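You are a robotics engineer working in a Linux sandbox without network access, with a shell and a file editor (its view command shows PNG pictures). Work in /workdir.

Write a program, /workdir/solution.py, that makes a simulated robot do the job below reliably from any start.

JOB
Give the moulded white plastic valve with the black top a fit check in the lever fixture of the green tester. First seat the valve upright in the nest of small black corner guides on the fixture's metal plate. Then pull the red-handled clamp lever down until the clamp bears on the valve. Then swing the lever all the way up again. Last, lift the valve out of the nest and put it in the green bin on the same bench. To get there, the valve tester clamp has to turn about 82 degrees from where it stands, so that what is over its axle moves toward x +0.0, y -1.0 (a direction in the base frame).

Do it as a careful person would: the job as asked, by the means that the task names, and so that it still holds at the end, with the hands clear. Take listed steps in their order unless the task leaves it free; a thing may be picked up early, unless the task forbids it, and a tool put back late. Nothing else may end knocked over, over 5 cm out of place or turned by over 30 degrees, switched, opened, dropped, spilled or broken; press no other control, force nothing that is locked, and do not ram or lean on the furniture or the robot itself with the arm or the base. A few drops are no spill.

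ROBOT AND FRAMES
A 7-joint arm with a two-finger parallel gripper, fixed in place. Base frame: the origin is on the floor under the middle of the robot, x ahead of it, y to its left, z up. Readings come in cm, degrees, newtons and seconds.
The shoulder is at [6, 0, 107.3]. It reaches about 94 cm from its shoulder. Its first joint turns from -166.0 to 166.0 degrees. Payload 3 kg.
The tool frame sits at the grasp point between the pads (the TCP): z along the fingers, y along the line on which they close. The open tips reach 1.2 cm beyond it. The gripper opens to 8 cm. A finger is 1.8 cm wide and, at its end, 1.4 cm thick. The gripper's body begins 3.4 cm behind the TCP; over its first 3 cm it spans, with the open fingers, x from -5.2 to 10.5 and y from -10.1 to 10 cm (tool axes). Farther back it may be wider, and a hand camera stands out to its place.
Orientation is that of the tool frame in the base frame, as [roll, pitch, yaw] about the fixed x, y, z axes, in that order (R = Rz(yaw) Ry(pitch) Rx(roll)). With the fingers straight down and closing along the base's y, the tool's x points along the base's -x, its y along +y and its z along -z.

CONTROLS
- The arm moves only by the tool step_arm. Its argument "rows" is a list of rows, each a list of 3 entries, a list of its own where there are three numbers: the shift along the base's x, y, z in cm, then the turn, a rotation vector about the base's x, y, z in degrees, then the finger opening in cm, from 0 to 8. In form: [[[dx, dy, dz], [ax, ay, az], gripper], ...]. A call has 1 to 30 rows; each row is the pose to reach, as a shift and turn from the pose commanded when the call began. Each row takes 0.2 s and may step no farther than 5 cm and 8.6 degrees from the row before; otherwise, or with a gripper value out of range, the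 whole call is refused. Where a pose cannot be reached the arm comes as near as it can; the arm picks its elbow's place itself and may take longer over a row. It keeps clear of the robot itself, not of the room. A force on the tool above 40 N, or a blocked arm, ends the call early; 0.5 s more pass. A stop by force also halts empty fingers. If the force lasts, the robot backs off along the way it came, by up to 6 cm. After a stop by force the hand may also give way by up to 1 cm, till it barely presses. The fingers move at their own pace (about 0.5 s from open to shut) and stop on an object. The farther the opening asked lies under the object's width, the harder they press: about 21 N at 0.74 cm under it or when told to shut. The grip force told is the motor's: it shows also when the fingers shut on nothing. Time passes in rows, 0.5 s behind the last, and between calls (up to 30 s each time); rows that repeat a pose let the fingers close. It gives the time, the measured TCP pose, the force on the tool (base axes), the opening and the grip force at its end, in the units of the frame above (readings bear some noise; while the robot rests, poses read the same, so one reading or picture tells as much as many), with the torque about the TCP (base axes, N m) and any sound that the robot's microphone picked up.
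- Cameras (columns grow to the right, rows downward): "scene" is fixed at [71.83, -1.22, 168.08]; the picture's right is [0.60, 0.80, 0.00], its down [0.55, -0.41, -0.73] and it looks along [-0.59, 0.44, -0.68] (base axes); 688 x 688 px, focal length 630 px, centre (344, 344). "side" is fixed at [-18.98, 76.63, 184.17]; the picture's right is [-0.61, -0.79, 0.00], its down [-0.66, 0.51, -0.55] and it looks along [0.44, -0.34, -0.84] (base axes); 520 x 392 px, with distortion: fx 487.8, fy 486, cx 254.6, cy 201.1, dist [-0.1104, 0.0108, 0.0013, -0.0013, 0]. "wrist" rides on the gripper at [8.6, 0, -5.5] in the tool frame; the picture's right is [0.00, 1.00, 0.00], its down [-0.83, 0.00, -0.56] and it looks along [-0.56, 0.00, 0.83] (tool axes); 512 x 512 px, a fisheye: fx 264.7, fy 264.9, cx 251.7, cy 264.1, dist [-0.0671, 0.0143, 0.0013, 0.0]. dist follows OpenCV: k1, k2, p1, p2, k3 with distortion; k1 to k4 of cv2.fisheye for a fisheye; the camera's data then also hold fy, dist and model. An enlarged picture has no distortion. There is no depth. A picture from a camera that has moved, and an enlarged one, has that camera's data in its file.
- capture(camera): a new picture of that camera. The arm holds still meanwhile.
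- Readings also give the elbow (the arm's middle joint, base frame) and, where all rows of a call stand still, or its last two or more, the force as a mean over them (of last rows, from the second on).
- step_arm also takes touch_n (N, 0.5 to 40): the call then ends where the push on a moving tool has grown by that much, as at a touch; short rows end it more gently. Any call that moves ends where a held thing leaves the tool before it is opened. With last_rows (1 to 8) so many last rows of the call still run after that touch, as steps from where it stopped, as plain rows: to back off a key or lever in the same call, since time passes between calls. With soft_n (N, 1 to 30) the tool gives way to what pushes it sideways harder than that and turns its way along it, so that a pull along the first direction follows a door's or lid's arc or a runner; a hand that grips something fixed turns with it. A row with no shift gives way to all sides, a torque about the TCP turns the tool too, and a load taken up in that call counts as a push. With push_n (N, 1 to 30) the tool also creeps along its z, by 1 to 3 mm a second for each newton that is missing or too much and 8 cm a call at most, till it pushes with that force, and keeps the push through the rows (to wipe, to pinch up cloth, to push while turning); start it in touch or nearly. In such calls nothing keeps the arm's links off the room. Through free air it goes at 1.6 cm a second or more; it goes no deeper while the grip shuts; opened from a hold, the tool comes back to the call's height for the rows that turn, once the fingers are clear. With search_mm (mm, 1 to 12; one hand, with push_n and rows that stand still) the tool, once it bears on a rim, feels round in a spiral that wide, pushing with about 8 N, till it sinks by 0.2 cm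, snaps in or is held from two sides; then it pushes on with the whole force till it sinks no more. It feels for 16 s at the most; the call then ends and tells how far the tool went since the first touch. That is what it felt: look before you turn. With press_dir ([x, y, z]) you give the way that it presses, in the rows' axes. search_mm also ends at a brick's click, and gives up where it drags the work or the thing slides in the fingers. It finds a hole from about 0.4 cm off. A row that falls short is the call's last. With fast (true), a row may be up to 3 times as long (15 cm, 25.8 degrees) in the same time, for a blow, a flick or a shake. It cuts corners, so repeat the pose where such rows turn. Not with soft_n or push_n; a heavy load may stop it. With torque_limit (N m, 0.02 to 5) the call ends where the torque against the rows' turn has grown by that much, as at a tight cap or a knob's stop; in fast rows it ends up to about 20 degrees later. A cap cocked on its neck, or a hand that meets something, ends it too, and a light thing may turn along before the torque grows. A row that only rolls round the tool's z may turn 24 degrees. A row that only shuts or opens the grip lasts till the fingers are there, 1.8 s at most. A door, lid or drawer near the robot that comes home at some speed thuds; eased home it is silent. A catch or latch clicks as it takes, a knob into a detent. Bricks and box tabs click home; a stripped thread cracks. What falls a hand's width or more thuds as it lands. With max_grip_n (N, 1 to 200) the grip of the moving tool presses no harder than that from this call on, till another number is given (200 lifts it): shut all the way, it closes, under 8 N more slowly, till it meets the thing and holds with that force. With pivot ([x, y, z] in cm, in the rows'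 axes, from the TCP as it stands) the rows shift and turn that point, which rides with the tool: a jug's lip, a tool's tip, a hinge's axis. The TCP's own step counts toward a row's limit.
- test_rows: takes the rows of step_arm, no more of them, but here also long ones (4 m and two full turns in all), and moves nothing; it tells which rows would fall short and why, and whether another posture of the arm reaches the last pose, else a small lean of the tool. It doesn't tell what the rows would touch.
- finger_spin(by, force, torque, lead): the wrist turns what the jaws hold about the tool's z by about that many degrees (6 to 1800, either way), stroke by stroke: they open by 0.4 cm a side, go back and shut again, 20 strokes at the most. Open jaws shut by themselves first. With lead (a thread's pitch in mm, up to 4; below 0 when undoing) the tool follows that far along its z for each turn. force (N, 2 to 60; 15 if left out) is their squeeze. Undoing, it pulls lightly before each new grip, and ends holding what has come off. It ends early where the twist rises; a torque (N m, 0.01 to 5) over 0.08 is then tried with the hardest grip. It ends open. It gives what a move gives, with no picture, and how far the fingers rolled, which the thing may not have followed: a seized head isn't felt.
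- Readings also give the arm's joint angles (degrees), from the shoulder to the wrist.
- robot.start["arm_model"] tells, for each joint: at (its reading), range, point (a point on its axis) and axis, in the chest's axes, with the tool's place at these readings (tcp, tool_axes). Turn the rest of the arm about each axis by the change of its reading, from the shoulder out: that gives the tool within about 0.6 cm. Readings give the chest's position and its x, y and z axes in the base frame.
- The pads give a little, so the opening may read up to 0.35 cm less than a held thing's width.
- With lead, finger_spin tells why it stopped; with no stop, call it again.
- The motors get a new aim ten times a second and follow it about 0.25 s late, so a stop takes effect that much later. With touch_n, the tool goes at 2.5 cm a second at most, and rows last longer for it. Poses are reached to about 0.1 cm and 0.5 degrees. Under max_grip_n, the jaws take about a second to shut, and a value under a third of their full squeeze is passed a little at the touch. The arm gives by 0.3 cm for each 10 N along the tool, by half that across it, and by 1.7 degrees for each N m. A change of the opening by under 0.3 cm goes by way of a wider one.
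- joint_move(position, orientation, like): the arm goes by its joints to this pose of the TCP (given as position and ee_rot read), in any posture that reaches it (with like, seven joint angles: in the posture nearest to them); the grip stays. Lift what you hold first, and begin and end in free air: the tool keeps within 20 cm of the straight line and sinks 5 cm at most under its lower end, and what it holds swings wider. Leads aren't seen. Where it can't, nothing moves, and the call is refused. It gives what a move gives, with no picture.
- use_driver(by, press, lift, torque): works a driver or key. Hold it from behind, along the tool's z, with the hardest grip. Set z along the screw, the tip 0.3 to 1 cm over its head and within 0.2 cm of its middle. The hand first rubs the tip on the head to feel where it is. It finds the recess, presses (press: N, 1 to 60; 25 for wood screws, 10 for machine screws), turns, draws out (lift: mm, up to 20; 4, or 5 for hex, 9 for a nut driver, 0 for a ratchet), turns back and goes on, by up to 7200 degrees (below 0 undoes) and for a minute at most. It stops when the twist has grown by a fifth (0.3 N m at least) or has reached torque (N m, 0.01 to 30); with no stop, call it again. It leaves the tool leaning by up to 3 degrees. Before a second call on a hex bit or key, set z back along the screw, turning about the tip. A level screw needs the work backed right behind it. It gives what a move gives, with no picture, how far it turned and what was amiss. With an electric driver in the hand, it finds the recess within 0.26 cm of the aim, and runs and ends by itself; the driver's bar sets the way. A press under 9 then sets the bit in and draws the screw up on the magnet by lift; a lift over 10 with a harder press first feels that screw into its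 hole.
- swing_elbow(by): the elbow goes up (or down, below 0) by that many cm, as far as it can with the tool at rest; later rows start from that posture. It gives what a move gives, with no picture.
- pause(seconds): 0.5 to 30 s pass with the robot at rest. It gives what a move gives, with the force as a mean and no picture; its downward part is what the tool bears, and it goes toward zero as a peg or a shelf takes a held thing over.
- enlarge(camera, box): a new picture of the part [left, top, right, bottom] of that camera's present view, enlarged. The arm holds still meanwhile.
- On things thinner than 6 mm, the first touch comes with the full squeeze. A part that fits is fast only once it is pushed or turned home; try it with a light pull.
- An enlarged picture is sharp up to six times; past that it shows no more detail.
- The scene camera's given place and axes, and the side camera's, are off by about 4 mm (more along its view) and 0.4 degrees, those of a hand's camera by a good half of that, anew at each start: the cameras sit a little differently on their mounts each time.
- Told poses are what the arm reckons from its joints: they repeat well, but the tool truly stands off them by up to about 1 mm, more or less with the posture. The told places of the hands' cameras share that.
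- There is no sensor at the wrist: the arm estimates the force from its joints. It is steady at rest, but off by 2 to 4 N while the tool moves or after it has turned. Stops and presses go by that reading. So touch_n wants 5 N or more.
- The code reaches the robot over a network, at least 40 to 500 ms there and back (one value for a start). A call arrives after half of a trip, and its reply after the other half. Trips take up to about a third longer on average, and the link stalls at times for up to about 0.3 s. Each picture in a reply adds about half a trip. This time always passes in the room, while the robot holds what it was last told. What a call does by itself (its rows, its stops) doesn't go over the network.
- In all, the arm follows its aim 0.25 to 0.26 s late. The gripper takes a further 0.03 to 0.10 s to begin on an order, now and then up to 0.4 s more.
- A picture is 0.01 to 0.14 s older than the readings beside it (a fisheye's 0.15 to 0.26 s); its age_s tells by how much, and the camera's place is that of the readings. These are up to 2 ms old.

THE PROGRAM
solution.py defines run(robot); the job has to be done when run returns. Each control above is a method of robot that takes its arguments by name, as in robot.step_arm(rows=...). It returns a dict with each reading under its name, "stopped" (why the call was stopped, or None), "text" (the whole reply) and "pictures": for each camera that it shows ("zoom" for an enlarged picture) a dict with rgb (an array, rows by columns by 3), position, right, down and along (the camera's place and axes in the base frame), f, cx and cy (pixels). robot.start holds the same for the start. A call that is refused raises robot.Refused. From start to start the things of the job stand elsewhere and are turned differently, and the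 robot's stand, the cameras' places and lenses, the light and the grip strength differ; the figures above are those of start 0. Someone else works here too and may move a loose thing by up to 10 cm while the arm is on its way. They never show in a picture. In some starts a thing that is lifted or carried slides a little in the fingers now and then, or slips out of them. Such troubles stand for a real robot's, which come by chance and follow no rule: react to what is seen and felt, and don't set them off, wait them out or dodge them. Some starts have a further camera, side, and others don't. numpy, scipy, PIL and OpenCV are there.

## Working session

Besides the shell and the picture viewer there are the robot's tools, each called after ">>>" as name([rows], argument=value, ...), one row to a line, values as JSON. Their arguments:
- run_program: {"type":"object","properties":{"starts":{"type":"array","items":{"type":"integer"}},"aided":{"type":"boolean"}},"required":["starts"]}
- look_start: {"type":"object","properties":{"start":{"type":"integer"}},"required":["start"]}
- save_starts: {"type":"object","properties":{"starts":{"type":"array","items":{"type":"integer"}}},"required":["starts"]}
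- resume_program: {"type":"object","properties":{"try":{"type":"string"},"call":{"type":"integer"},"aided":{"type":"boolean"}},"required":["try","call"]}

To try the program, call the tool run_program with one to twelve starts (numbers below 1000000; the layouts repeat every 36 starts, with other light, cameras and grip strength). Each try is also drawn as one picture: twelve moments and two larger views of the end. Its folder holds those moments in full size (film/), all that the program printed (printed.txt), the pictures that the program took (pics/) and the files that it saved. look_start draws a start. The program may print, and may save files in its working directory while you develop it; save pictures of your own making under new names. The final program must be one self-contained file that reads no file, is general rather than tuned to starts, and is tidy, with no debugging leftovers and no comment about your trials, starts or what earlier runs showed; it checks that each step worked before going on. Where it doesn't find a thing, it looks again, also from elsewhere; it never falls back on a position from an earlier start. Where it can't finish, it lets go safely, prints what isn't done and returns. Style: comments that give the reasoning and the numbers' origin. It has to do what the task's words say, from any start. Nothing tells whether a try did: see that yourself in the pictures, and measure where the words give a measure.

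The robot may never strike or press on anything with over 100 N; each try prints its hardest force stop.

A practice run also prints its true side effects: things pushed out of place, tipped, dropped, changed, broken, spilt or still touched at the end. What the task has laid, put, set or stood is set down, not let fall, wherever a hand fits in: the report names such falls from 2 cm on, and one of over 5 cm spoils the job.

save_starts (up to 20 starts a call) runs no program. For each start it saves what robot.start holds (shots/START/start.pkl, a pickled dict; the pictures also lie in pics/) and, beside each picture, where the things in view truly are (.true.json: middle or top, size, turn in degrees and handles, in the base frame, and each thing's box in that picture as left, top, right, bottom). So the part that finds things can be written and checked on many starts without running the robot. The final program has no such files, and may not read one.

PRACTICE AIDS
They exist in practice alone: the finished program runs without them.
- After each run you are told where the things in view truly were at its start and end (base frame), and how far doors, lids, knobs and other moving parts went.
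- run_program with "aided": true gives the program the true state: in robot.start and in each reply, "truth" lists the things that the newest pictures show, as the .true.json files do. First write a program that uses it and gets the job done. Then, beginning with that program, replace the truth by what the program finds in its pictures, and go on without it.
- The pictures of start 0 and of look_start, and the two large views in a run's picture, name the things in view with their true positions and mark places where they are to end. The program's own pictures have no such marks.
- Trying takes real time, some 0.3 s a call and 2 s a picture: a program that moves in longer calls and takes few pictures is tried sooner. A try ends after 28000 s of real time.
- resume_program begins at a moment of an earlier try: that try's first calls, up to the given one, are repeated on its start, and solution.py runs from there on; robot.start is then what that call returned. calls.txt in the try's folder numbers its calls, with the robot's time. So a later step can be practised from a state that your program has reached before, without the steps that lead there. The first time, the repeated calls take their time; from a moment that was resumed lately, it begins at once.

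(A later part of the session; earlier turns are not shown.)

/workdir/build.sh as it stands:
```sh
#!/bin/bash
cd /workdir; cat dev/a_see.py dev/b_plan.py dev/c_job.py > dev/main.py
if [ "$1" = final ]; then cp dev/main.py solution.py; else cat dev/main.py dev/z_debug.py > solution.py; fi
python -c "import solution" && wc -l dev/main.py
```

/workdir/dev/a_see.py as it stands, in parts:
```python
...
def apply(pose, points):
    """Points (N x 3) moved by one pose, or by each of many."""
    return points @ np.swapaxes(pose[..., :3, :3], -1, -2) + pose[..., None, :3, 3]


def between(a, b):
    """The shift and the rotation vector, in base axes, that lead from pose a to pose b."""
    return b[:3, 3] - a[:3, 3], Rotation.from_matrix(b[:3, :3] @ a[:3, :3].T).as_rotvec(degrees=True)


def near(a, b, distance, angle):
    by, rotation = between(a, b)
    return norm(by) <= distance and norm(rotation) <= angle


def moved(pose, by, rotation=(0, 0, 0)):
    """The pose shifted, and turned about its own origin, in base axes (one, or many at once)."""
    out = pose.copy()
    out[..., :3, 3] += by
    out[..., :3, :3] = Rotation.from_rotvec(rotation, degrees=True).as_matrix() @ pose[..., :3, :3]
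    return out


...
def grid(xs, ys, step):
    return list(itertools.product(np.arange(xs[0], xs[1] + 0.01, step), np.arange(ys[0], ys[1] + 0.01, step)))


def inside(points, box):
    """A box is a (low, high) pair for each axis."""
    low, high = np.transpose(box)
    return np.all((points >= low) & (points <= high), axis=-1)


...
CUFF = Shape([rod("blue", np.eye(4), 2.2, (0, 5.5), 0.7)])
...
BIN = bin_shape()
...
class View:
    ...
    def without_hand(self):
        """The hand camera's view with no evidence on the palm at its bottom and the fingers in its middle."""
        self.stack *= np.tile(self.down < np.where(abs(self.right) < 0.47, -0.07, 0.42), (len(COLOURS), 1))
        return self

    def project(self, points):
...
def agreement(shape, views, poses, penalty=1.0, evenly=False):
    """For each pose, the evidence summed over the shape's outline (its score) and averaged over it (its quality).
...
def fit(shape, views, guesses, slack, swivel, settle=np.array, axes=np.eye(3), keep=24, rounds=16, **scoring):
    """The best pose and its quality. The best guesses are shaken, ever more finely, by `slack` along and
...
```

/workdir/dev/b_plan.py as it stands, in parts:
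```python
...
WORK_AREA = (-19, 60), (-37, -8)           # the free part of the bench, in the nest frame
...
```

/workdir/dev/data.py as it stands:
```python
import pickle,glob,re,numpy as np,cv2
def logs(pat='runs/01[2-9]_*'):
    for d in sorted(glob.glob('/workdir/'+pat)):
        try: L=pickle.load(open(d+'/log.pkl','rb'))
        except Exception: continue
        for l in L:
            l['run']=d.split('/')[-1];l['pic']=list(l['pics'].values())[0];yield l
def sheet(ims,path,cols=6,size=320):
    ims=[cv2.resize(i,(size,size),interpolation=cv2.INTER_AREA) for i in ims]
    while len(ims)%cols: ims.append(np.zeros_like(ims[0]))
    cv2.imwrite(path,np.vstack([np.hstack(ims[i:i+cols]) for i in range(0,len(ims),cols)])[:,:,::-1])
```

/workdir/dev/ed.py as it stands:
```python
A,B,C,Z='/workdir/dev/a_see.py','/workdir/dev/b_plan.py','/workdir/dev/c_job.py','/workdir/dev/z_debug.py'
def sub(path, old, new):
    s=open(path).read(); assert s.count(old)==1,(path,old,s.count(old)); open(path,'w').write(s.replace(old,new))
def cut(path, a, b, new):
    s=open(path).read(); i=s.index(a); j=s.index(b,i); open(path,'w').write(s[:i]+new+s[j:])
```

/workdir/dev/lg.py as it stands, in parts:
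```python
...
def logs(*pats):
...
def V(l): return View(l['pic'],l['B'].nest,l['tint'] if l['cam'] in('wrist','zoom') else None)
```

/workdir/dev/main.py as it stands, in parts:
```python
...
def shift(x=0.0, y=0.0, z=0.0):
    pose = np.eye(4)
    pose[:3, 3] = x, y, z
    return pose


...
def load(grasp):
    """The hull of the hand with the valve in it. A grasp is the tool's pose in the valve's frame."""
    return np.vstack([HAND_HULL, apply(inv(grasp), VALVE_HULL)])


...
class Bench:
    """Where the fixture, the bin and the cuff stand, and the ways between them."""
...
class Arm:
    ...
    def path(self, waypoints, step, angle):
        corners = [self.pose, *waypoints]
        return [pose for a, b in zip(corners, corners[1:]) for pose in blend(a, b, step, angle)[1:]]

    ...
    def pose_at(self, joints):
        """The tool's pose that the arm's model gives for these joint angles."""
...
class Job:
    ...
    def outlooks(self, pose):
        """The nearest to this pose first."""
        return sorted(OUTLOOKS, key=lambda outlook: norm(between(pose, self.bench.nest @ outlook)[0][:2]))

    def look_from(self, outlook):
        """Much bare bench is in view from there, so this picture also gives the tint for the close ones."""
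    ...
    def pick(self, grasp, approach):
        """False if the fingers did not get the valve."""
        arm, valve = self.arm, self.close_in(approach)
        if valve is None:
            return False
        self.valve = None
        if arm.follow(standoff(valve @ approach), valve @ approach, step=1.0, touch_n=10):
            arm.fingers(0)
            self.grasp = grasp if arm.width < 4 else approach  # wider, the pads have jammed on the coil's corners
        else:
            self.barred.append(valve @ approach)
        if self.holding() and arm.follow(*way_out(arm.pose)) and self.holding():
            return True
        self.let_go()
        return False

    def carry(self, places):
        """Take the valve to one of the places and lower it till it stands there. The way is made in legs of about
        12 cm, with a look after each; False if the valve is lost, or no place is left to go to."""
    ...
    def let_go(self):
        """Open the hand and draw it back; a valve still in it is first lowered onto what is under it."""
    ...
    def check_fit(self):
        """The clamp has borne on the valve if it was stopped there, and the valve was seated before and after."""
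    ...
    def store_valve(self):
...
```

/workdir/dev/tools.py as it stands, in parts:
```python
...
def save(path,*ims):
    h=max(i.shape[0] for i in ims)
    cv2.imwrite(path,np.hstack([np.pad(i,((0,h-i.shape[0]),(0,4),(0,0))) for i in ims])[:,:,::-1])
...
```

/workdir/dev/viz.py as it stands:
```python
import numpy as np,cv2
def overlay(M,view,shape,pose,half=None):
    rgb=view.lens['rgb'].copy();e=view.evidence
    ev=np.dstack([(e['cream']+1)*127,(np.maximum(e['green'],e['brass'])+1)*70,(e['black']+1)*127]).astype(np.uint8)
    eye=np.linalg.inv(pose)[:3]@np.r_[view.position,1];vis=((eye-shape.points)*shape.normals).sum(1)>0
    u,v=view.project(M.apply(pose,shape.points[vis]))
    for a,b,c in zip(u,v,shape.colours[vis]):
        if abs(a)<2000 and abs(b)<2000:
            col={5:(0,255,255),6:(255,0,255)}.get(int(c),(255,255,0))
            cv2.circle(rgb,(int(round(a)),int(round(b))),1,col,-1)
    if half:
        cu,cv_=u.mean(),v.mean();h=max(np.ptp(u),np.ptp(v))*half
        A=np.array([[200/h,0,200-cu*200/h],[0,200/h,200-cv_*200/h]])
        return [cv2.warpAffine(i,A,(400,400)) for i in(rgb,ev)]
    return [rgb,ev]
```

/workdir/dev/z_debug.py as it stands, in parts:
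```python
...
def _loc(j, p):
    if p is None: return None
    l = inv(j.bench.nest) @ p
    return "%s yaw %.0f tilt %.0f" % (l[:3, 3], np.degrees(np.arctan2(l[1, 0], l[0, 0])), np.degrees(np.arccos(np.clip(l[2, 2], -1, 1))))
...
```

View /workdir/runs/038_start567890/film.png

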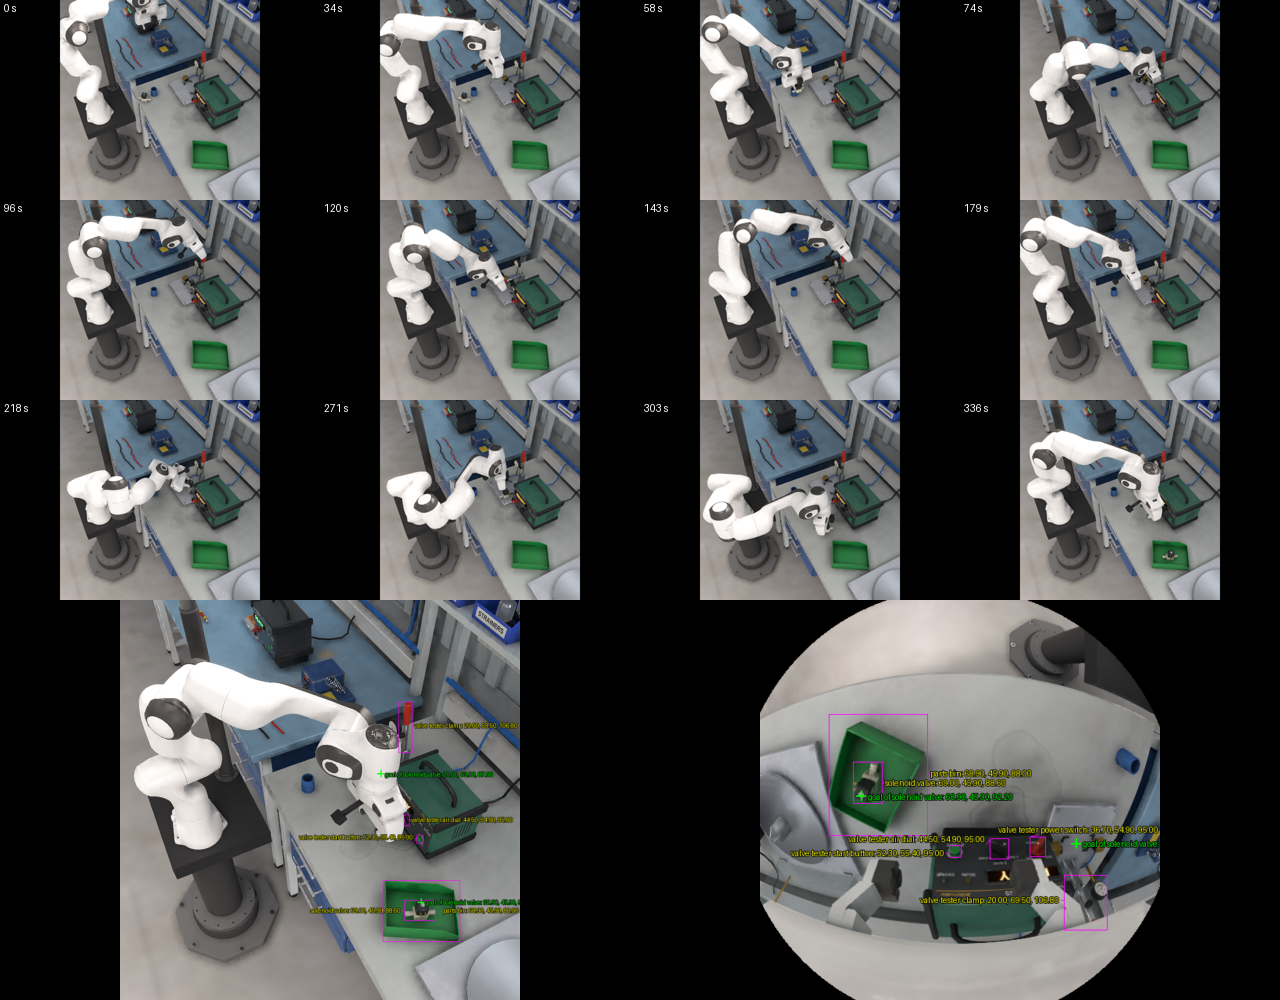

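```bash
cd /workdir && cat > dev/e40.py <<'EOF'
import glob, re, numpy as np, pickle, sys
sys.path.insert(0, 'dev')
import main as M
rows = []
for f in sorted(glob.glob('runs/03[0-9]_*/trace.txt')):
    lean = None
    for line in open(f):
        m = re.search(r"grasp \('side (\S+) lean (\S+)", line)
        if m: lean = float(m.group(2))
        m = re.search(r"(pick True|swing True|joints|elbow).*?\[([^\]]*)\]\s*(\[|0\.|\d\.|$)", line)
        js = [np.array(x.split(), float) for x in re.findall(r"\[([-\d\. ]+)\]", line)]
        js = [j for j in js if len(j) == 7]
        if m and js: rows.append((m.group(1), lean, js[0], f.split('/')[1], js[-1]))
for kind in ("pick True", "swing True", "joints"):
    r = [x for x in rows if x[0] == kind]
    j2 = np.array([x[2][1] for x in r]); j5 = np.array([x[2][4] for x in r])
    print(kind, len(r), 'j2', np.percentile(j2, [0, 5, 50, 90, 95, 100]), 'j5', np.percentile(abs(j5), [50, 90, 95, 100]))
    for x in r:
        if x[2][1] > 35 or abs(x[2][4]) > 70: print('   ', x[3], x[1], x[2])
class R: pass
r = R(); r.start = pickle.load(open('shots/0/start.pkl', 'rb'))
arm = M.Arm(r)
for x in rows:
    if x[0] == 'elbow' and not np.allclose(x[2], x[4]):
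        ps = [arm.pose_at(x[2] + s * (x[4] - x[2])) for s in np.linspace(0, 1, 11)]
        d = np.array([p[:3, 3] - ps[0][:3, 3] for p in ps])
        k = np.linalg.norm(d, axis=1).argmax()
        print(x[3], x[2], x[4], 'sway', d[k].round(1))
EOF
python dev/e40.py
```

```text
pick True 127 j2 [-40.  -29.    5.   26.   29.7  81. ] j5 [ 12.   28.4  35.7 161. ]
    032_start82 14.0 [142.  43. -83. 135.  68.  45. -47.]
    037_start86 14.0 [ -3.  51.  85. 126. -73.  57.  61.]
    038_start567890 -66.0 [   1.   68.   74.  119. -161.   23.  -86.]
    038_start567890 14.0 [ -6.  81.  97. 124. -91.  83.  58.]
swing True 104 j2 [-23.    -0.85  10.5   22.    24.85  69.  ] j5 [17.5 31.7 39.1 86. ]
    038_start55 -66.0 [-14.  69.  92. 134. -86.  58.  34.]
    038_start55 -66.0 [ 12.  64.  97.  98. -75.  66.  25.]
joints 283 j2 [-33. -31. -17.  11.  13.  43.] j5 [ 2.  8. 10. 38.]
    032_start82 14.0 [ 155.   43. -114.  109.   38.   91.  -56.]
034_start36 [ 39. -33.  40. 165.  16.  33.  41.] [ 55. -28.  20. 166.  -3.  32.  55.] sway [-0.  -0.6 -0.7]
034_start36 [ 44.  25.  36. 107. -17.  39.  -2.] [ 55.  22.  24. 108.  -9.  38.  -7.] sway [-0.3 -0.3 -0.2]
034_start55 [ 115.  -30.  -47.  154.  -23.   64. -163.] [ 100.  -24.  -32.  155.  -14.   61. -170.] sway [-0.1 -0.3 -0.5]
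034_start567890 [ 42. -36.  44. 162.  15.  54. 110.] [ 52. -32.  33. 162.   6.  53. 117.] sway [-0.1  0.2  0.3]
034_start567890 [ 49. -33.  36. 162.   8.  53. 113.] [ 53. -32.  31. 162.   4.  52. 116.] sway [0.4 0.3 0.4]
034_start567890 [ 48. -34.  38. 162.   9.  53. 112.] [ 52. -32.  33. 162.   5.  53. 116.] sway [ 0.2 -0.2 -0.1]
034_start567890 [ 47. -34.  38. 162.   9.  53. 112.] [ 52. -32.  32. 163.   5.  52. 116.] sway [ 0.2 -0.5 -0.5]
034_start567890 [ 47. -34.  38. 162.  10.  53. 111.] [ 52. -32.  33. 162.   5.  52. 115.] sway [-0.1  0.3  0. ]
034_start567890 [ 46. -34.  39. 162.  10.  53. 111.] [ 52. -32.  33. 162.   6.  52. 114.] sway [-0.4  0.4  0.2]
034_start567890 [ 48. -34.  37. 162.   9.  53. 112.] [ 52. -32.  32. 162.   5.  52. 115.] sway [ 0.3  0.2 -0. ]
034_start567890 [ 47. -34.  38. 162.  10.  53. 111.] [ 52. -32.  33. 162.   6.  52. 114.] sway [-0.3  0.3 -0. ]
034_start567890 [ 46. -34.  39. 162.  10.  53. 111.] [ 51. -32.  34. 162.   6.  52. 114.] sway [-0.3  0.3  0. ]
034_start567890 [ 47. -34.  38. 162.  10.  53. 112.] [ 52. -32.  33. 162.   6.  52. 114.] sway [-0.3  0.3 -0. ]
034_start567890 [ 47. -34.  38. 162.  10.  53. 111.] [ 51. -33.  33. 162.   6.  53. 114.] sway [ 0.3 -0.   0.4]
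034_start567890 [ 46. -34.  39. 162.  10.  53. 111.] [ 51. -32.  33. 162.   6.  52. 114.] sway [0.1 0.3 0.2]
034_start567890 [ 46. -34.  40. 162.  11.  53. 111.] [ 50. -33.  34. 162.   7.  52. 114.] sway [0.8 0.3 0.7]
034_start567890 [ 46. -35.  40. 163.  12.  53. 110.] [ 51. -33.  34. 163.   7.  52. 114.] sway [0.2 0.2 0.2]
034_start567890 [ 47. -34.  38. 163.  10.  52. 112.] [ 51. -33.  34. 163.   7.  52. 114.] sway [-0.3  0.1  0.2]
034_start62 [ 31. -44.  56. 161.  27.  57.  97.] [ 50. -33.  35. 162.   8.  52. 113.] sway [-0.2  0.2  0.8]
034_start62 [ 92. -26. -36. 160.  -2.  40. -78.] [ 85. -24. -28. 160.   4.  40. -83.] sway [-0.1  0.  -0.1]
034_start70 [114. -20. -45. 154.  -1.  37. -74.] [104. -17. -33. 154.   7.  38. -80.] sway [-1.  -0.1 -0.2]
034_start70 [103.  -5. -59. 110.  -5.  73. -44.] [103.  -5. -59. 110.  -5.  72. -44.] sway [0.3 0.3 0.2]
034_start74 [ -3. -18.  39. 154.  -3.  36.  72.] [ 15. -15.  20. 153. -14.  36.  80.] sway [0.6 0.6 0.7]
034_start75 [ 102.  -31.  -35.  163.   10.   56. -121.] [  75.  -26.   -6.  162.   26.   60. -134.] sway [0.2 0.1 0.5]
034_start75 [ 48. -38.  29. 144.  19.  71. -24.] [ 71. -33.  10. 144.   6.  68. -12.] sway [-0.1  0.1  0.6]
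034_start82 [127. -28. -60. 153. -14.  42. -77.] [ 97. -17. -28. 153.   9.  42. -94.] sway [ 0.5 -0.   1.1]
034_start82 [ 87.  16. -51.  92.  13.  78. -56.] [ 69.  13. -30.  92.   6.  77. -52.] sway [ 0.4 -0.2 -0.6]
035_start567890 [ 43. -36.  42. 162.  13.  53. 109.] [ 56. -31.  28. 162.   2.  52. 118.] sway [-0.3  0.2  0.2]
035_start567890 [-46. -27. 119. 116.  41.  43. -40.] [-58. -20. 133. 117.  28.  38. -32.] sway [ 0.2 -0.1 -0.3]
035_start567890 [-79. -12. 113. 100.  12.  75. -59.] [-111.   -6.  148.  100.    3.   74.  -54.] sway [ 0.8 -0.8  0.3]
035_start86 [ 82. -40. -27. 172.  -5.  42. -72.] [ 79. -39. -22. 172.  -0.  42. -76.] sway [-0.4  0.2  0.1]
035_start87 [ 32.  19.  47. 118. -18.  36.   1.] [ 42.  16.  36. 119. -11.  35.  -4.] sway [ 0.3 -0.5 -0.4]
035_start89 [ 110.  -27.  -48.  152.  -23.   63. -170.] [  88.  -20.  -26.  153.  -12.   60. -180.] sway [-0.  -0.4 -0.5]
035_start93 [ 108.  -34.  -31.  164.   -7.   55. -119.] [ 103.  -33.  -26.  164.   -2.   54. -122.] sway [0.  0.4 0.3]
035_start93 [  96.  -24.  -29.  156.   -3.   56. -136.] [  85.  -22.  -18.  156.    3.   56. -140.] sway [ 0.1 -0.1 -0.1]
037_start86 [ -2.   7.  43. 100.  -5.  74. -48.] [ 34.   6.   5. 100.  -0.  75. -51.] sway [-0.4  0.  -1. ]
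037_start86 [ 44. -18.  16. 119.   5.  78. -32.] [ 59. -17.   2. 119.   1.  78. -29.] sway [ 0.8 -0.4 -0.2]
037_start86 [-32.  51. 121. 116. -42.  94.   7.] [ 83. -18. -19. 119.  -6.  78. -24.] sway [ -5.6   1.8 -22.3]
037_start86 [ 84. -18. -20. 119.  -6.  78. -23.] [ 62. -17.  -0. 119.   0.  78. -28.] sway [-0.8  0.3  0.2]
038_start36 [ 44. -13.  19. 114.   4.  78. -27.] [ 64. -12.   2. 115.   0.  78. -24.] sway [-0.9  0.  -1. ]
038_start36 [ 18.  13.  28.  92.  -6.  77. -44.] [ 40.  12.   3.  92.  -1.  77. -48.] sway [ 0.2 -0.2 -0.5]
038_start55 [ 82. -19. -18. 120.  -6.  78. -22.] [ 62. -18.   0. 120.   0.  78. -28.] sway [-0.7  0.3  0.1]
038_start55 [-27.  63. 107.  96. -61. 102. -14.] [  7.   6.  34. 101.  -3.  75. -48.] sway [ -5.7   3.8 -11.1]
038_start55 [ -2.   6.  43. 101.  -5.  74. -47.] [ 36.   5.   3. 101.  -0.  74. -50.] sway [-0.   0.1 -0.7]
038_start567890 [-17.  11.  61.  99. -10.  76. -45.] [ 35.   6.   5.  99.  -1.  75. -51.] sway [-0.1  0.4 -1.5]
038_start567890 [-24.  69. 110.  94. -66. 107. -13.] [  5.   7.  36. 100.  -4.  75. -49.] sway [ -6.8   4.5 -10.9]
038_start74 [-33. -28.  44. 120.  19.  81. -42.] [ 10. -19.   9. 121.   3.  78. -27.] sway [-0.6 -0.4  1.4]
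038_start82 [110. -13. -41. 112.  -9.  78. -19.] [ 69. -10.  -4. 112.  -0.  78. -25.] sway [-0.3 -0.3  0.9]
038_start82 [ 74.  13. -35.  93.   8.  77. -53.] [ 42.  11.   1.  92.   0.  76. -48.] sway [0.5 0.4 0.9]
038_start95 [ 32. -17.  18. 119.   5.  78.   3.] [ 50. -16.   2. 119.   1.  78.   7.] sway [-0.  -0.1  0.1]
038_start98 [-34.  23.  84. 100. -24.  78. -36.] [ 27.   5.  12. 101.  -0.  74. -51.] sway [-0.7  1.  -5.3]
038_start98 [ 20.   5.  19. 102.  -2.  74. -50.] [ 34.   4.   5. 102.  -1.  74. -51.] sway [-0.4  0.3  0.8]
038_start99 [ 40. -10. -28. 111.  -5.  78. -30.] [ 12.  -9.  -2. 111.  -0.  78. -34.] sway [-0.2  0.3  0.3]
038_start99 [-25.  18.  18.  84.  -6.  79. -51.] [-14.  17.   5.  84.  -1.  79. -53.] sway [-0.   0.6  0.4]
```

```bash
cd /workdir/dev && python - <<'EOF'
from ed import *
sub(C, """                self.let_go()
                if placed and goal is places and arrived():
""", """                self.let_go()
                if self.arm.joints[1] > 35:  # a flat grasp lays the arm on its side; it straightens at an outlook
                    self.look_from(self.outlooks(self.arm.pose)[0])
                if placed and goal is places and arrived():
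""")
EOF
cd .. && ./build.sh && awk 'length>120' dev/main.py
```

```text
1137 dev/main.py
```

>>> run_program(starts=[567890,55], aided=true)

```text
start 567890: the program ran to its end; ended at 248 s after 117 calls; force stops 0; side effects: none; picture: runs/039_start567890/film.png
truly, at the start (base frame, cm): solenoid valve middle [14.6, 30.1, 88.3], turned -129.0 degrees; valve tester nest top [20.0, 63.0, 87.0], turned 0.0 degrees; valve tester clamp middle [20.0, 69.5, 106.8], turned to 85.0 degrees (shut -3.0, open 85.0); parts bin middle [68.9, 45.9, 88.0], turned 150.0 degrees; hose cuff middle [12.8, 38.0, 87.7], turned 90.0 degrees; valve tester left sealing cup middle [13.0, 63.0, 88.7], slid to -0.0 (shut 0.0, open 2.6)
truly, at the end (base frame, cm): solenoid valve middle [68.8, 46.1, 88.6], turned -11.0 degrees; valve tester nest top [20.0, 63.0, 87.0], turned 0.0 degrees; valve tester clamp middle [20.0, 69.5, 106.8], turned to 85.0 degrees (shut -3.0, open 85.0); parts bin middle [68.9, 45.9, 88.0], turned 150.0 degrees; valve tester start button middle [52.3, 55.4, 95.0], slid to -0.0 (shut 0.0, open 0.4); valve tester air dial middle [44.5, 54.9, 95.0], turned to 0.0 degrees (shut 0.0, open 120.0); valve tester power switch middle [36.7, 54.9, 95.0], turned to 90.0 degrees (shut 0.0, open 90.0)
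truly, parts that move: valve tester clamp turns from -3 (shut) to 85 (open) degrees: 85 at the start, -0.7 to 85 on the way, 85 at the end; valve tester left sealing cup slides from 0 (shut) to 26 (open) mm: -0 at the start, -0 to -0 on the way, -0 at the end; valve tester power switch turns from 0 (shut) to 90 (open) degrees: 90 at the start, 90 to 90 on the way, 90 at the end; valve tester air dial turns from 0 (shut) to 120 (open) degrees: 0 at the start, 0 to 0 on the way, 0 at the end; valve tester right sealing cup slides from 0 (shut) to 26 (open) mm: -0 at the start, -0 to -0 on the way, -0 at the end; valve tester start button slides from 0 (shut) to 4 (open) mm: -0 at the start, -0 to -0 on the way, -0 at the end; valve bench top drawer slides from 0 (shut) to 382 (open) mm: 0 at the start, 0 to 0 on the way, 0 at the end; valve bench middle drawer slides from 0 (shut) to 382 (open) mm: 0 at the start, 0 to 0 on the way, 0 at the end
  171 pick False 5.99 [ 53.  15.  24. 118.  -4.  35. -10.] 0.00

start 55: the program ran to its end; ended at 204 s after 115 calls; force stops 0; side effects: none; picture: runs/039_start55/film.png
truly, at the start (base frame, cm): solenoid valve middle [18.0, 29.2, 88.3], turned -19.0 degrees; valve tester nest top [20.0, 63.0, 87.0], turned 0.0 degrees; valve tester clamp middle [20.0, 69.5, 106.8], turned to 85.0 degrees (shut -3.0, open 85.0); parts bin middle [60.1, 43.1, 88.0], turned -40.0 degrees
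truly, at the end (base frame, cm): solenoid valve middle [59.7, 42.9, 88.6], turned 139.0 degrees; valve tester nest top [20.0, 63.0, 87.0], turned 0.0 degrees; valve tester clamp middle [20.0, 69.5, 106.8], turned to 85.0 degrees (shut -3.0, open 85.0); parts bin middle [60.1, 43.1, 88.0], turned -40.0 degrees; valve tester start button middle [52.3, 55.4, 95.0], slid to -0.0 (shut 0.0, open 0.4); valve tester air dial middle [44.5, 54.9, 95.0], turned to 0.0 degrees (shut 0.0, open 120.0); valve tester power switch middle [36.7, 54.9, 95.0], turned to 90.0 degrees (shut 0.0, open 90.0); valve tester right sealing cup middle [27.0, 63.0, 88.7], slid to -0.0 (shut 0.0, open 2.6)
truly, parts that move: valve tester clamp turns from -3 (shut) to 85 (open) degrees: 85 at the start, -0.7 to 85 on the way, 85 at the end; valve tester power switch turns from 0 (shut) to 90 (open) degrees: 90 at the start, 90 to 90 on the way, 90 at the end; valve tester air dial turns from 0 (shut) to 120 (open) degrees: 0 at the start, 0 to 0 on the way, 0 at the end; valve tester start button slides from 0 (shut) to 4 (open) mm: -0 at the start, -0 to -0 on the way, -0 at the end; valve tester right sealing cup slides from 0 (shut) to 26 (open) mm: -0 at the start, -0 to -0 on the way, -0 at the end; valve tester left sealing cup slides from 0 (shut) to 26 (open) mm: -0 at the start, -0 to -0 on the way, -0 at the end; valve bench top drawer slides from 0 (shut) to 382 (open) mm: 0 at the start, 0 to 0 on the way, 0 at the end; valve bench middle drawer slides from 0 (shut) to 382 (open) mm: 0 at the start, 0 to 0 on the way, 0 at the end
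```

```bash
cd /workdir && awk '{print}' runs/038_start567890/calls.txt | cut -c1-110 | grep -n "" | sed -n '118,150p'; echo; cut -c1-110 runs/038_start55/calls.txt | awk '/ 1[3-9][0-9]\.[0-9] s| 2[0-1][0-9]\.[0-9] s/' | head -70; grep -v "arc\|held\|short" runs/038_start55/trace.txt | cut -c1-150 | sed -n '30,50p'
```

```text
118:118 249.2 s test_rows
119:119 249.6 s test_rows
120:120 249.9 s test_rows
121:121 250.3 s test_rows
122:122 250.6 s test_rows
123:123 251.0 s test_rows
124:124 251.4 s test_rows
125:125 251.7 s test_rows
126:126 252.1 s test_rows
127:127 252.4 s test_rows
128:128 252.7 s test_rows
129:129 253.1 s test_rows
130:130 253.5 s test_rows
131:131 253.9 s test_rows
132:132 254.2 s test_rows
133:133 254.6 s test_rows
134:134 255.0 s test_rows
135:135 255.4 s test_rows
136:136 255.7 s test_rows
137:137 256.1 s test_rows
138:138 256.4 s test_rows
139:139 256.9 s test_rows
140:140 257.2 s test_rows
141:141 257.5 s test_rows
142:142 257.9 s test_rows
143:143 258.2 s test_rows
144:144 258.6 s test_rows
145:145 258.9 s test_rows
146:146 259.3 s test_rows
147:147 259.7 s test_rows
148:148 260.1 s test_rows
149:149 260.5 s test_rows
150:150 260.8 s test_rows

58 130.3 s step_arm
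59 131.5 s step_arm
60 132.1 s test_rows
61 132.2 s test_rows
62 132.3 s test_rows
63 133.1 s test_rows
64 133.2 s test_rows
65 133.2 s test_rows
66 134.0 s test_rows
67 137.6 s step_arm
68 137.7 s capture
69 138.2 s capture
70 140.9 s test_rows
71 143.9 s step_arm
72 144.1 s capture
73 144.6 s capture
74 146.9 s test_rows
75 149.7 s step_arm
76 149.8 s capture
77 150.4 s capture
78 153.0 s test_rows
79 154.8 s step_arm
80 156.6 s step_arm
81 157.6 s step_arm
82 159.0 s step_arm
83 159.7 s test_rows
84 159.8 s test_rows
85 159.8 s test_rows
86 162.4 s step_arm
87 162.5 s enlarge
88 168.2 s step_arm
89 169.6 s step_arm
90 170.8 s step_arm
91 170.9 s test_rows
92 174.3 s step_arm
93 174.4 s capture
94 175.0 s capture
95 177.8 s test_rows
96 180.9 s step_arm
97 181.0 s capture
98 181.6 s capture
99 184.4 s test_rows
100 187.6 s step_arm
101 187.7 s capture
102 188.3 s capture
103 191.1 s test_rows
104 194.2 s step_arm
105 194.3 s capture
106 194.9 s capture
107 197.9 s test_rows
108 201.7 s step_arm
109 201.8 s capture
110 202.3 s capture
111 204.7 s test_rows
112 206.5 s step_arm
113 208.1 s step_arm
114 209.1 s step_arm
115 210.5 s step_arm
116 216.0 s step_arm
  107 grasp ('side 180 lean -90 at [-0.  -0.7  1.5]', 187, 'skew', 0) 204
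  123 valve [0.92, 0.92] [  4.1 -19.4  -0.4] yaw -14 tilt 90 err [-0.  -0.2] -1 ttilt 90
  132 pick True 3.20 [  80.    6.  -12.  140.    1.   35. -189.] 0.00
  132 carry False 3.20 [  4.5 -18.    3.6] ya [-0.8 -1.2 -1. ]
  132 carry False 3.20 [  4.5 -18.    3.6] ya [-0.8 -1.2 -1. ]
  157 carry True 3.20 [  3.3 -19.7   0.3] ya [ 0.5  1.5 -1.3]
  159 grasp ('side 180 lean -66 at [-0.  -0.6  1.8]', 82, 'skew', 0) 2
  162 valve [0.88, 0.88] [  1.8 -19.1  -0.4] yaw -119 tilt 90 err [-0.3 -0.2] 1 ttilt 90
  171 pick True 3.20 [  73.    3.  -10.  143.   40.   40. -120.] 0.00
  202 loose [0.97, 0.97] bin [ 40.7 -19.9  -2. ] yaw -41 tilt 0 err [0.4 0.1] -1 cuff [-17.6 -29.3] MOVED
  208 carry True 3.20 [-0.1 -0.7  5. ] yaw 9 [-1.8  1.4  1.4]
  225 valve [0.9, 0.9] [-0.3  0.3  3.3] yaw -2 tilt 0 err [-0.2  0.4] -2
  225 seated True
  231 lever 85.00 85.00
  259 swing True 0.70 [ 3.6  3.4 11.4] 2.16 [-14.  69.  92. 134. -86.  58.  34.]
  279 swing True 85.41 [ 1.8 -1.9 -8.8] 2.20 [ 12.  64.  97.  98. -75.  66.  25.]
  282 lever 85.41 85.00
  288 valve [0.89, 0.88] [-0.2  0.3  3.3] yaw -3 tilt 0 err [-0.2  0.4] -3
  288 seated True
  300 elbow [-27.  63. 107.  96. -61. 102. -14.] [  7.   6.  34. 101.  -3.  75. -48.] 0.04 None
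  300 joints [  7.   6.  34. 101.  -3.  75. -48.]
```

```bash
cd /workdir && awk '$2>230 && $2<241' runs/038_start567890/calls.txt | cut -c1-80; python - <<'EOF'
import pickle
for r in ('038_start567890', '038_start55'):
    L = pickle.load(open(f'runs/{r}/log.pkl', 'rb'))
    l = L[-1]; pickle.dump(l['bench'], open(f'dev/bench_{r}.pkl', 'wb')); print(l['bench'][0][:3, 3])
EOF
cat > dev/t_tail.py <<'EOF'


def _test(robot):
    job = Job(robot)
    name = "038_start55" if robot.start["clock"] < 225 else "038_start567890"
    nest, bin_, cuff = pickle.load(open(f"/workdir/dev/bench_{name}.pkl", "rb"))
    job.bench = Bench(nest); job.bench.bin, job.bench.cuff = bin_, cuff
    job.valve = shift(*(job.arm.pose @ shift(z=7))[:2, 3], 90.3)
    print("before", job.arm.joints.round())
    job.look_from(job.outlooks(job.arm.pose)[0])
    print("after", job.arm.joints.round(), _loc(job, job.arm.pose))
    job.valve = None
    if name == "038_start55": job.check_fit()
    job.store_valve()
_run = _test
EOF
cat dev/main.py dev/z_debug.py dev/t_tail.py > solution.py
```

```text
91 232.0 s test_rows
92 234.1 s step_arm
93 236.1 s step_arm
94 237.4 s step_arm
95 239.1 s step_arm
[20.03220921 63.19156839 87.        ]
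[19.84367688 63.16196879 87.        ]
```

>>> resume_program(try="038_start567890", call=95, aided=true)

```text
start 567890: the program ran to its end; ended at 346 s after 54 calls; force stops 0; side effects: none; picture: runs/040_start567890/film.png
truly, at the start (base frame, cm): solenoid valve middle [14.6, 30.1, 88.3], turned -129.0 degrees; valve tester nest top [20.0, 63.0, 87.0], turned 0.0 degrees; valve tester clamp middle [20.0, 69.5, 106.8], turned to 85.0 degrees (shut -3.0, open 85.0); parts bin middle [68.9, 45.9, 88.0], turned 150.0 degrees; hose cuff middle [12.8, 38.0, 87.7], turned 90.0 degrees; valve tester left sealing cup middle [13.0, 63.0, 88.7], slid to -0.0 (shut 0.0, open 2.6)
truly, at the end (base frame, cm): solenoid valve middle [69.1, 46.3, 88.6], turned -91.0 degrees; valve tester nest top [20.0, 63.0, 87.0], turned 0.0 degrees; valve tester clamp middle [20.0, 69.5, 106.8], turned to 85.0 degrees (shut -3.0, open 85.0); parts bin middle [68.9, 45.9, 88.0], turned 150.0 degrees; valve tester start button middle [52.3, 55.4, 95.0], slid to -0.0 (shut 0.0, open 0.4); valve tester air dial middle [44.5, 54.9, 95.0], turned to 0.0 degrees (shut 0.0, open 120.0); valve tester power switch middle [36.7, 54.9, 95.0], turned to 90.0 degrees (shut 0.0, open 90.0)
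truly, parts that move: valve tester clamp turns from -3 (shut) to 85 (open) degrees: 85 at the start, -0.7 to 85 on the way, 85 at the end; valve tester left sealing cup slides from 0 (shut) to 26 (open) mm: -0 at the start, -0 to -0 on the way, -0 at the end; valve tester power switch turns from 0 (shut) to 90 (open) degrees: 90 at the start, 90 to 90 on the way, 90 at the end; valve tester air dial turns from 0 (shut) to 120 (open) degrees: 0 at the start, 0 to 0 on the way, 0 at the end; valve tester right sealing cup slides from 0 (shut) to 26 (open) mm: -0 at the start, -0 to -0 on the way, -0 at the end; valve tester start button slides from 0 (shut) to 4 (open) mm: -0 at the start, -0 to -0 on the way, -0 at the end; valve bench top drawer slides from 0 (shut) to 382 (open) mm: 0 at the start, 0 to 0 on the way, 0 at the end; valve bench middle drawer slides from 0 (shut) to 382 (open) mm: 0 at the start, 0 to 0 on the way, 0 at the end
before [  29.   70.   84.  121. -116.  129.  -43.]
  257 elbow [ -8.  82. 129. 112. -65. 122.  23.] [ 96. -20. -29. 119. -10.  78. -20.] 0.07 None
after [ 96. -20. -29. 119. -10.  78. -20.] [  7.9 -22.   32. ] yaw -90 tilt 180
  307 loose [0.18, 0.0] bin [ 52.3 -13.3  -2. ] yaw 138 tilt 0 err [3.5 4.2] -12 cuff [ -7.1 -25.2] MOVED
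  307 loose [0.96, 0.63] bin [ 49.3 -17.2  -2. ] yaw 149 tilt 0 err [0.5 0.3] -0 cuff [ -7.1 -25.2] MOVED
```

>>> resume_program(try="038_start55", call=116, aided=true)

```text
start 55: the program ran to its end; ended at 386 s after 97 calls; force stops 0; side effects: none; picture: runs/041_start55/film.png
truly, at the start (base frame, cm): solenoid valve middle [18.0, 29.2, 88.3], turned -19.0 degrees; valve tester nest top [20.0, 63.0, 87.0], turned 0.0 degrees; valve tester clamp middle [20.0, 69.5, 106.8], turned to 85.0 degrees (shut -3.0, open 85.0); parts bin middle [60.1, 43.1, 88.0], turned -40.0 degrees
truly, at the end (base frame, cm): solenoid valve middle [59.8, 43.0, 88.6], turned -41.0 degrees; valve tester nest top [20.0, 63.0, 87.0], turned 0.0 degrees; valve tester clamp middle [20.0, 69.5, 106.8], turned to 85.0 degrees (shut -3.0, open 85.0); parts bin middle [60.1, 43.1, 88.0], turned -40.0 degrees; valve tester start button middle [52.3, 55.4, 95.0], slid to -0.0 (shut 0.0, open 0.4); valve tester air dial middle [44.5, 54.9, 95.0], turned to 0.0 degrees (shut 0.0, open 120.0); valve tester power switch middle [36.7, 54.9, 95.0], turned to 90.0 degrees (shut 0.0, open 90.0); valve tester right sealing cup middle [27.0, 63.0, 88.7], slid to -0.0 (shut 0.0, open 2.6)
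truly, parts that move: valve tester clamp turns from -3 (shut) to 85 (open) degrees: 85 at the start, -0.7 to 85 on the way, 85 at the end; valve tester power switch turns from 0 (shut) to 90 (open) degrees: 90 at the start, 90 to 90 on the way, 90 at the end; valve tester air dial turns from 0 (shut) to 120 (open) degrees: 0 at the start, 0 to 0 on the way, 0 at the end; valve tester start button slides from 0 (shut) to 4 (open) mm: -0 at the start, -0 to -0 on the way, -0 at the end; valve tester right sealing cup slides from 0 (shut) to 26 (open) mm: -0 at the start, -0 to -0 on the way, -0 at the end; valve tester left sealing cup slides from 0 (shut) to 26 (open) mm: -0 at the start, -0 to -0 on the way, -0 at the end; valve bench top drawer slides from 0 (shut) to 382 (open) mm: 0 at the start, 0 to 0 on the way, 0 at the end; valve bench middle drawer slides from 0 (shut) to 382 (open) mm: 0 at the start, 0 to 0 on the way, 0 at the end
before [   3.   58.   92.  129. -100.   84.  -68.]
  232 elbow [-27.  58. 122. 116. -48. 100.  12.] [ 95. -20. -28. 120. -10.  78. -19.] 0.03 None
after [ 95. -20. -28. 120. -10.  78. -19.] [  8.  -21.9  32. ] yaw -90 tilt 179
  234 grasp ('side -0 lean 28 at [0.  0.  1.5]', 13, 'skew', 0) 2
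```

```bash
cd /workdir && ./build.sh && cat dev/lg.py && grep -v "short" runs/040_start567890/trace.txt | cut -c1-170
```

```text
1137 dev/main.py
import sys,time,pickle,glob; sys.path.insert(0,'/workdir/dev')
import main as M
from main import *
from data import sheet
from viz import overlay
np.set_printoptions(precision=2,suppress=True,linewidth=200)
def P(t,dz=0,key='centre'): return shift(*t[key])@turn('z',t.get('yaw',0))@shift(z=dz)
def logs(*pats):
    for pat in pats:
      for d in sorted(glob.glob('/workdir/runs/'+pat)):
        try: L=pickle.load(open(d+'/log.pkl','rb'))
        except Exception: continue
        for l in L:
            if 'bench' not in l: break
            l['run']=d.split('/')[-1];l['cam'],l['pic']=list(l['pics'].items())[0]
            if l['bench']:
                l['B']=B=Bench(l['bench'][0]);B.bin,B.cuff=l['bench'][1:]
            yield l
def V(l): return View(l['pic'],l['B'].nest,l['tint'] if l['cam'] in('wrist','zoom') else None)
  257 elbow [ -8.  82. 129. 112. -65. 122.  23.] [ 96. -20. -29. 119. -10.  78. -20.] 0.07 None
  257 joints [ 96. -20. -29. 119. -10.  78. -20.]
  266 elbow [ 86.   9. -50.  99.   7.  75. -56.] [ 41.   6.  -2.  99.   0.  75. -51.] 0.05 None
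  266 joints [ 41.   6.  -2.  99.   0.  75. -51.]
  266 loose [0.99, 0.99, 0.83, 0.84] bin [ 49.  -17.2  -2. ] yaw 149 tilt 0 err [0.2 0.3] -1 cuff [ -7.1 -25.2] 
  266 joints [ 41.   6.  -2.  99.   0.  75. -51.]
  266 loose [0.99, 0.99, 0.84, 0.84] bin [ 48.9 -17.3  -2. ] yaw 149 tilt 0 err [0.1 0.2] -0 cuff [ -7.1 -25.2] 
  266 valve [0.79, 0.79] [ 5.  -7.7  3.3] yaw -89 tilt 0 err [-0.2  0.3] 2
  266 grasp ('side -0 lean 14 at [0.  0.  1.5]', -69, 'skew', 0) 54
  280 valve [0.76, 0.76] [ 5.5 -8.1  3.3] yaw -89 tilt 0 err [ 0.4 -0.1] 2
  290 pick True 3.22 [ 50.  14.  24. 121. -28.  44.  91.] 0.00
  293 held [0.88, 0.89] fit [ 0.5 -0.2  1.3] side -0 lean 16 at true [0.7 0.1 1.5] 0 tcp [  5.  -20.    7.8]  
  300 held [0.88, 0.88] fit [ 0.5 -0.2  1.3] side -0 lean 16 at true [0.7 0.  1.4] 0 tcp [ 15.9 -24.7   7.4]  
  307 held [0.88, 0.86] fit [ 0.6 -0.1  1.2] side -0 lean 14 at true [0.7 0.  1.5] 0 tcp [ 26.8 -29.4   7.2]  
  307 loose [0.18, 0.0] bin [ 52.3 -13.3  -2. ] yaw 138 tilt 0 err [3.5 4.2] -12 cuff [ -7.1 -25.2] MOVED
  307 loose [0.96, 0.63] bin [ 49.3 -17.2  -2. ] yaw 149 tilt 0 err [0.5 0.3] -0 cuff [ -7.1 -25.2] MOVED
  313 held [0.89, 0.89] fit [ 0.5 -0.1  1.3] side -0 lean 18 at true [0.7 0.  1.4] 0 tcp [ 38.2 -28.2   9.4]  
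  319 held [0.82, 0.8] fit [ 0.5 -0.2  1.2] side -0 lean 13 at true [ 0.7 -0.   1.4] 0 tcp [ 45.8 -20.2   7.4]  
  324 held [0.82, 0.83] fit [ 0.3 -0.2  1.4] side -0 lean 15 at true [0.7 0.1 1.5] 0 tcp [ 48.8 -17.2   6.4]  
  331 carry True 3.20 [ 49.3 -17.2   3.2] ya [ 0.5  1.5 -1. ]
  343 elbow [ 15.   6.  26. 100.  -3.  74. -50.] [ 31.   6.   8. 100.  -1.  74. -51.] 0.05 None
  343 joints [ 31.   6.   8. 100.  -1.  74. -51.]
  343 joints [ 31.   6.   8. 100.  -1.  74. -51.]
  343 loose [0.89, 0.89, 0.85, 0.85] bin [ 48.9 -17.3  -2. ] yaw 149 tilt 0 err [0.1 0.2] -1 cuff [ -7.1 -25.2] 
  343 valve [0.64, 0.64] [ 49.2 -17.    1.6] yaw -91 tilt 0 err [0.2 0.1] -0
  343 binned True
  343 cpu 23.34
```

```bash
cd /workdir/dev && cat > e41.py <<'EOF'
from lg import *
from PIL import Image
for l in logs('040_start567890'):
    if 304 < l['clock'] < 308 and l['cam'] == 'wrist':
        v = V(l).without_hand(); old = l['B'].bin
        guesses = [moved(old, (x, y, 0)) for x, y in grid((-10, 10), (-10, 10), 2.5) if np.hypot(x, y) < 11]
        new, q = fit(BIN, [v], guesses, (1.2, 1.2, 0), (0, 0, 3), keep=4, rounds=6)
        print(agreement(BIN, [v], [old, new]) * [[v.lens['f']**2], [1]], agreement(BIN, [v], [old, new], penalty=0)* [[v.lens['f']**2], [1]])
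        im = l['pic']['rgb'].copy()
        for p, c in ((old, (255, 0, 0)), (new, (0, 0, 255))):
            u, w = v.project(apply(p, BIN.points))
            for a, b in zip(u, w):
                if 0 <= a < 512 and 0 <= b < 512: im[int(b), int(a)] = c
        ev = np.uint8(np.clip(v.stack[3*512:4*512] * 127 + 128, 0, 255))
        Image.fromarray(np.hstack([im, np.dstack([ev] * 3)])).save('/tmp/v.png')
EOF
python e41.py
```

```text
[[ 899.91 1471.22]
 [   0.08    0.18]] [[1167.64 1604.02]
 [   0.1     0.19]]
```

View /tmp/v.png

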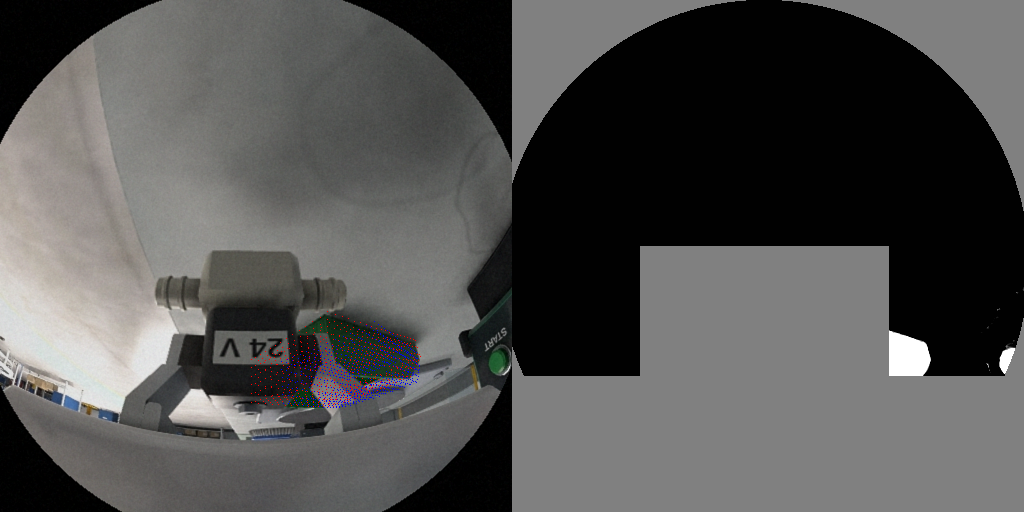

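```bash
cd /workdir/dev && cat > e42.py <<'EOF'
from lg import *
import random
rng = np.random.default_rng(1); out = []
t0 = time.time()
part = int(sys.argv[1])
for k, l in enumerate(logs('03[258]_*', '039_*', '04[01]_*')):
    if l['tag'] != 'carry' or k % 4 not in (2 * part, 2 * part + 1): continue
    v = V(l)
    if l['cam'] == 'wrist': v = v.without_hand()
    for name, shape in (('bin', BIN), ('cuff', CUFF)):
        true = getattr(l['B'], name)
        if true is None: continue
        a = rng.uniform(0, 6.28); d = rng.uniform(4, 10)
        for kind, old in (('still', true), ('moved', moved(true, (d * np.cos(a), d * np.sin(a), 0)))):
            guesses = [moved(old, (x, y, 0)) for x, y in grid((-10, 10), (-10, 10), 2.5) if np.hypot(x, y) < 11]
            new, q = fit(shape, [v], guesses, (1.2, 1.2, 0), (0, 0, 3), keep=4, rounds=6)
            f2 = v.lens['f'] ** 2
            score = agreement(shape, [v], [new])[0, 0] * f2
            before, after = agreement(shape, [v], [old, new], penalty=0)[0] * f2
            ok = (not near(old, new, 3, 180)) and inside((inv(l['B'].nest) @ new)[:2, 3], WORK_AREA)
            out.append((l['run'], l['clock'], l['cam'], name, kind, score, before, after, ok, norm(between(new, true)[0]), q))
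    if time.time() - t0 > 480: break
pickle.dump(out, open(f'/tmp/track{part}.pkl', 'wb')); print(len(out))
EOF
(OMP_NUM_THREADS=1 python e42.py 0 & OMP_NUM_THREADS=1 python e42.py 1; wait)
python - <<'EOF'
import pickle, numpy as np
R = pickle.load(open('/tmp/track0.pkl','rb')) + pickle.load(open('/tmp/track1.pkl','rb'))
rules = {'now': lambda s,b,a: s > max(500, .8*a) and a > 1.25*b,
         'gain500': lambda s,b,a: s > .8*a and a > max(1.25*b, b+500),
         'gain400': lambda s,b,a: s > .8*a and a > max(1.25*b, b+400),
         'gain700': lambda s,b,a: s > .8*a and a > max(1.25*b, b+700)}
for cam in ('wrist','scene'):
  for name in ('bin','cuff'):
    for rn, rule in rules.items():
        S = [r for r in R if r[2]==cam and r[3]==name and r[4]=='still']; Mv = [r for r in R if r[2]==cam and r[3]==name and r[4]=='moved']
        f = [r for r in S if r[8] and rule(*r[5:8])]; m = [r for r in Mv if r[8] and rule(*r[5:8])]
        print(cam, name, rn, 'false', len(f), '/', len(S), 'found good', sum(r[9]<2.5 for r in m), 'bad', sum(r[9]>=2.5 for r in m), '/', len(Mv))
EOF
```

```text
1036
1068
wrist bin now false 2 / 263 found good 115 bad 1 / 263
wrist bin gain500 false 1 / 263 found good 113 bad 1 / 263
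wrist bin gain400 false 2 / 263 found good 114 bad 1 / 263
wrist bin gain700 false 1 / 263 found good 112 bad 1 / 263
wrist cuff now false 0 / 263 found good 56 bad 1 / 263
wrist cuff gain500 false 0 / 263 found good 55 bad 1 / 263
wrist cuff gain400 false 0 / 263 found good 57 bad 1 / 263
wrist cuff gain700 false 0 / 263 found good 53 bad 1 / 263
scene bin now false 0 / 263 found good 182 bad 0 / 263
scene bin gain500 false 0 / 263 found good 182 bad 0 / 263
scene bin gain400 false 0 / 263 found good 182 bad 0 / 263
scene bin gain700 false 0 / 263 found good 182 bad 0 / 263
scene cuff now false 2 / 263 found good 158 bad 7 / 263
scene cuff gain500 false 0 / 263 found good 141 bad 6 / 263
scene cuff gain400 false 0 / 263 found good 155 bad 6 / 263
scene cuff gain700 false 0 / 263 found good 82 bad 3 / 263
```

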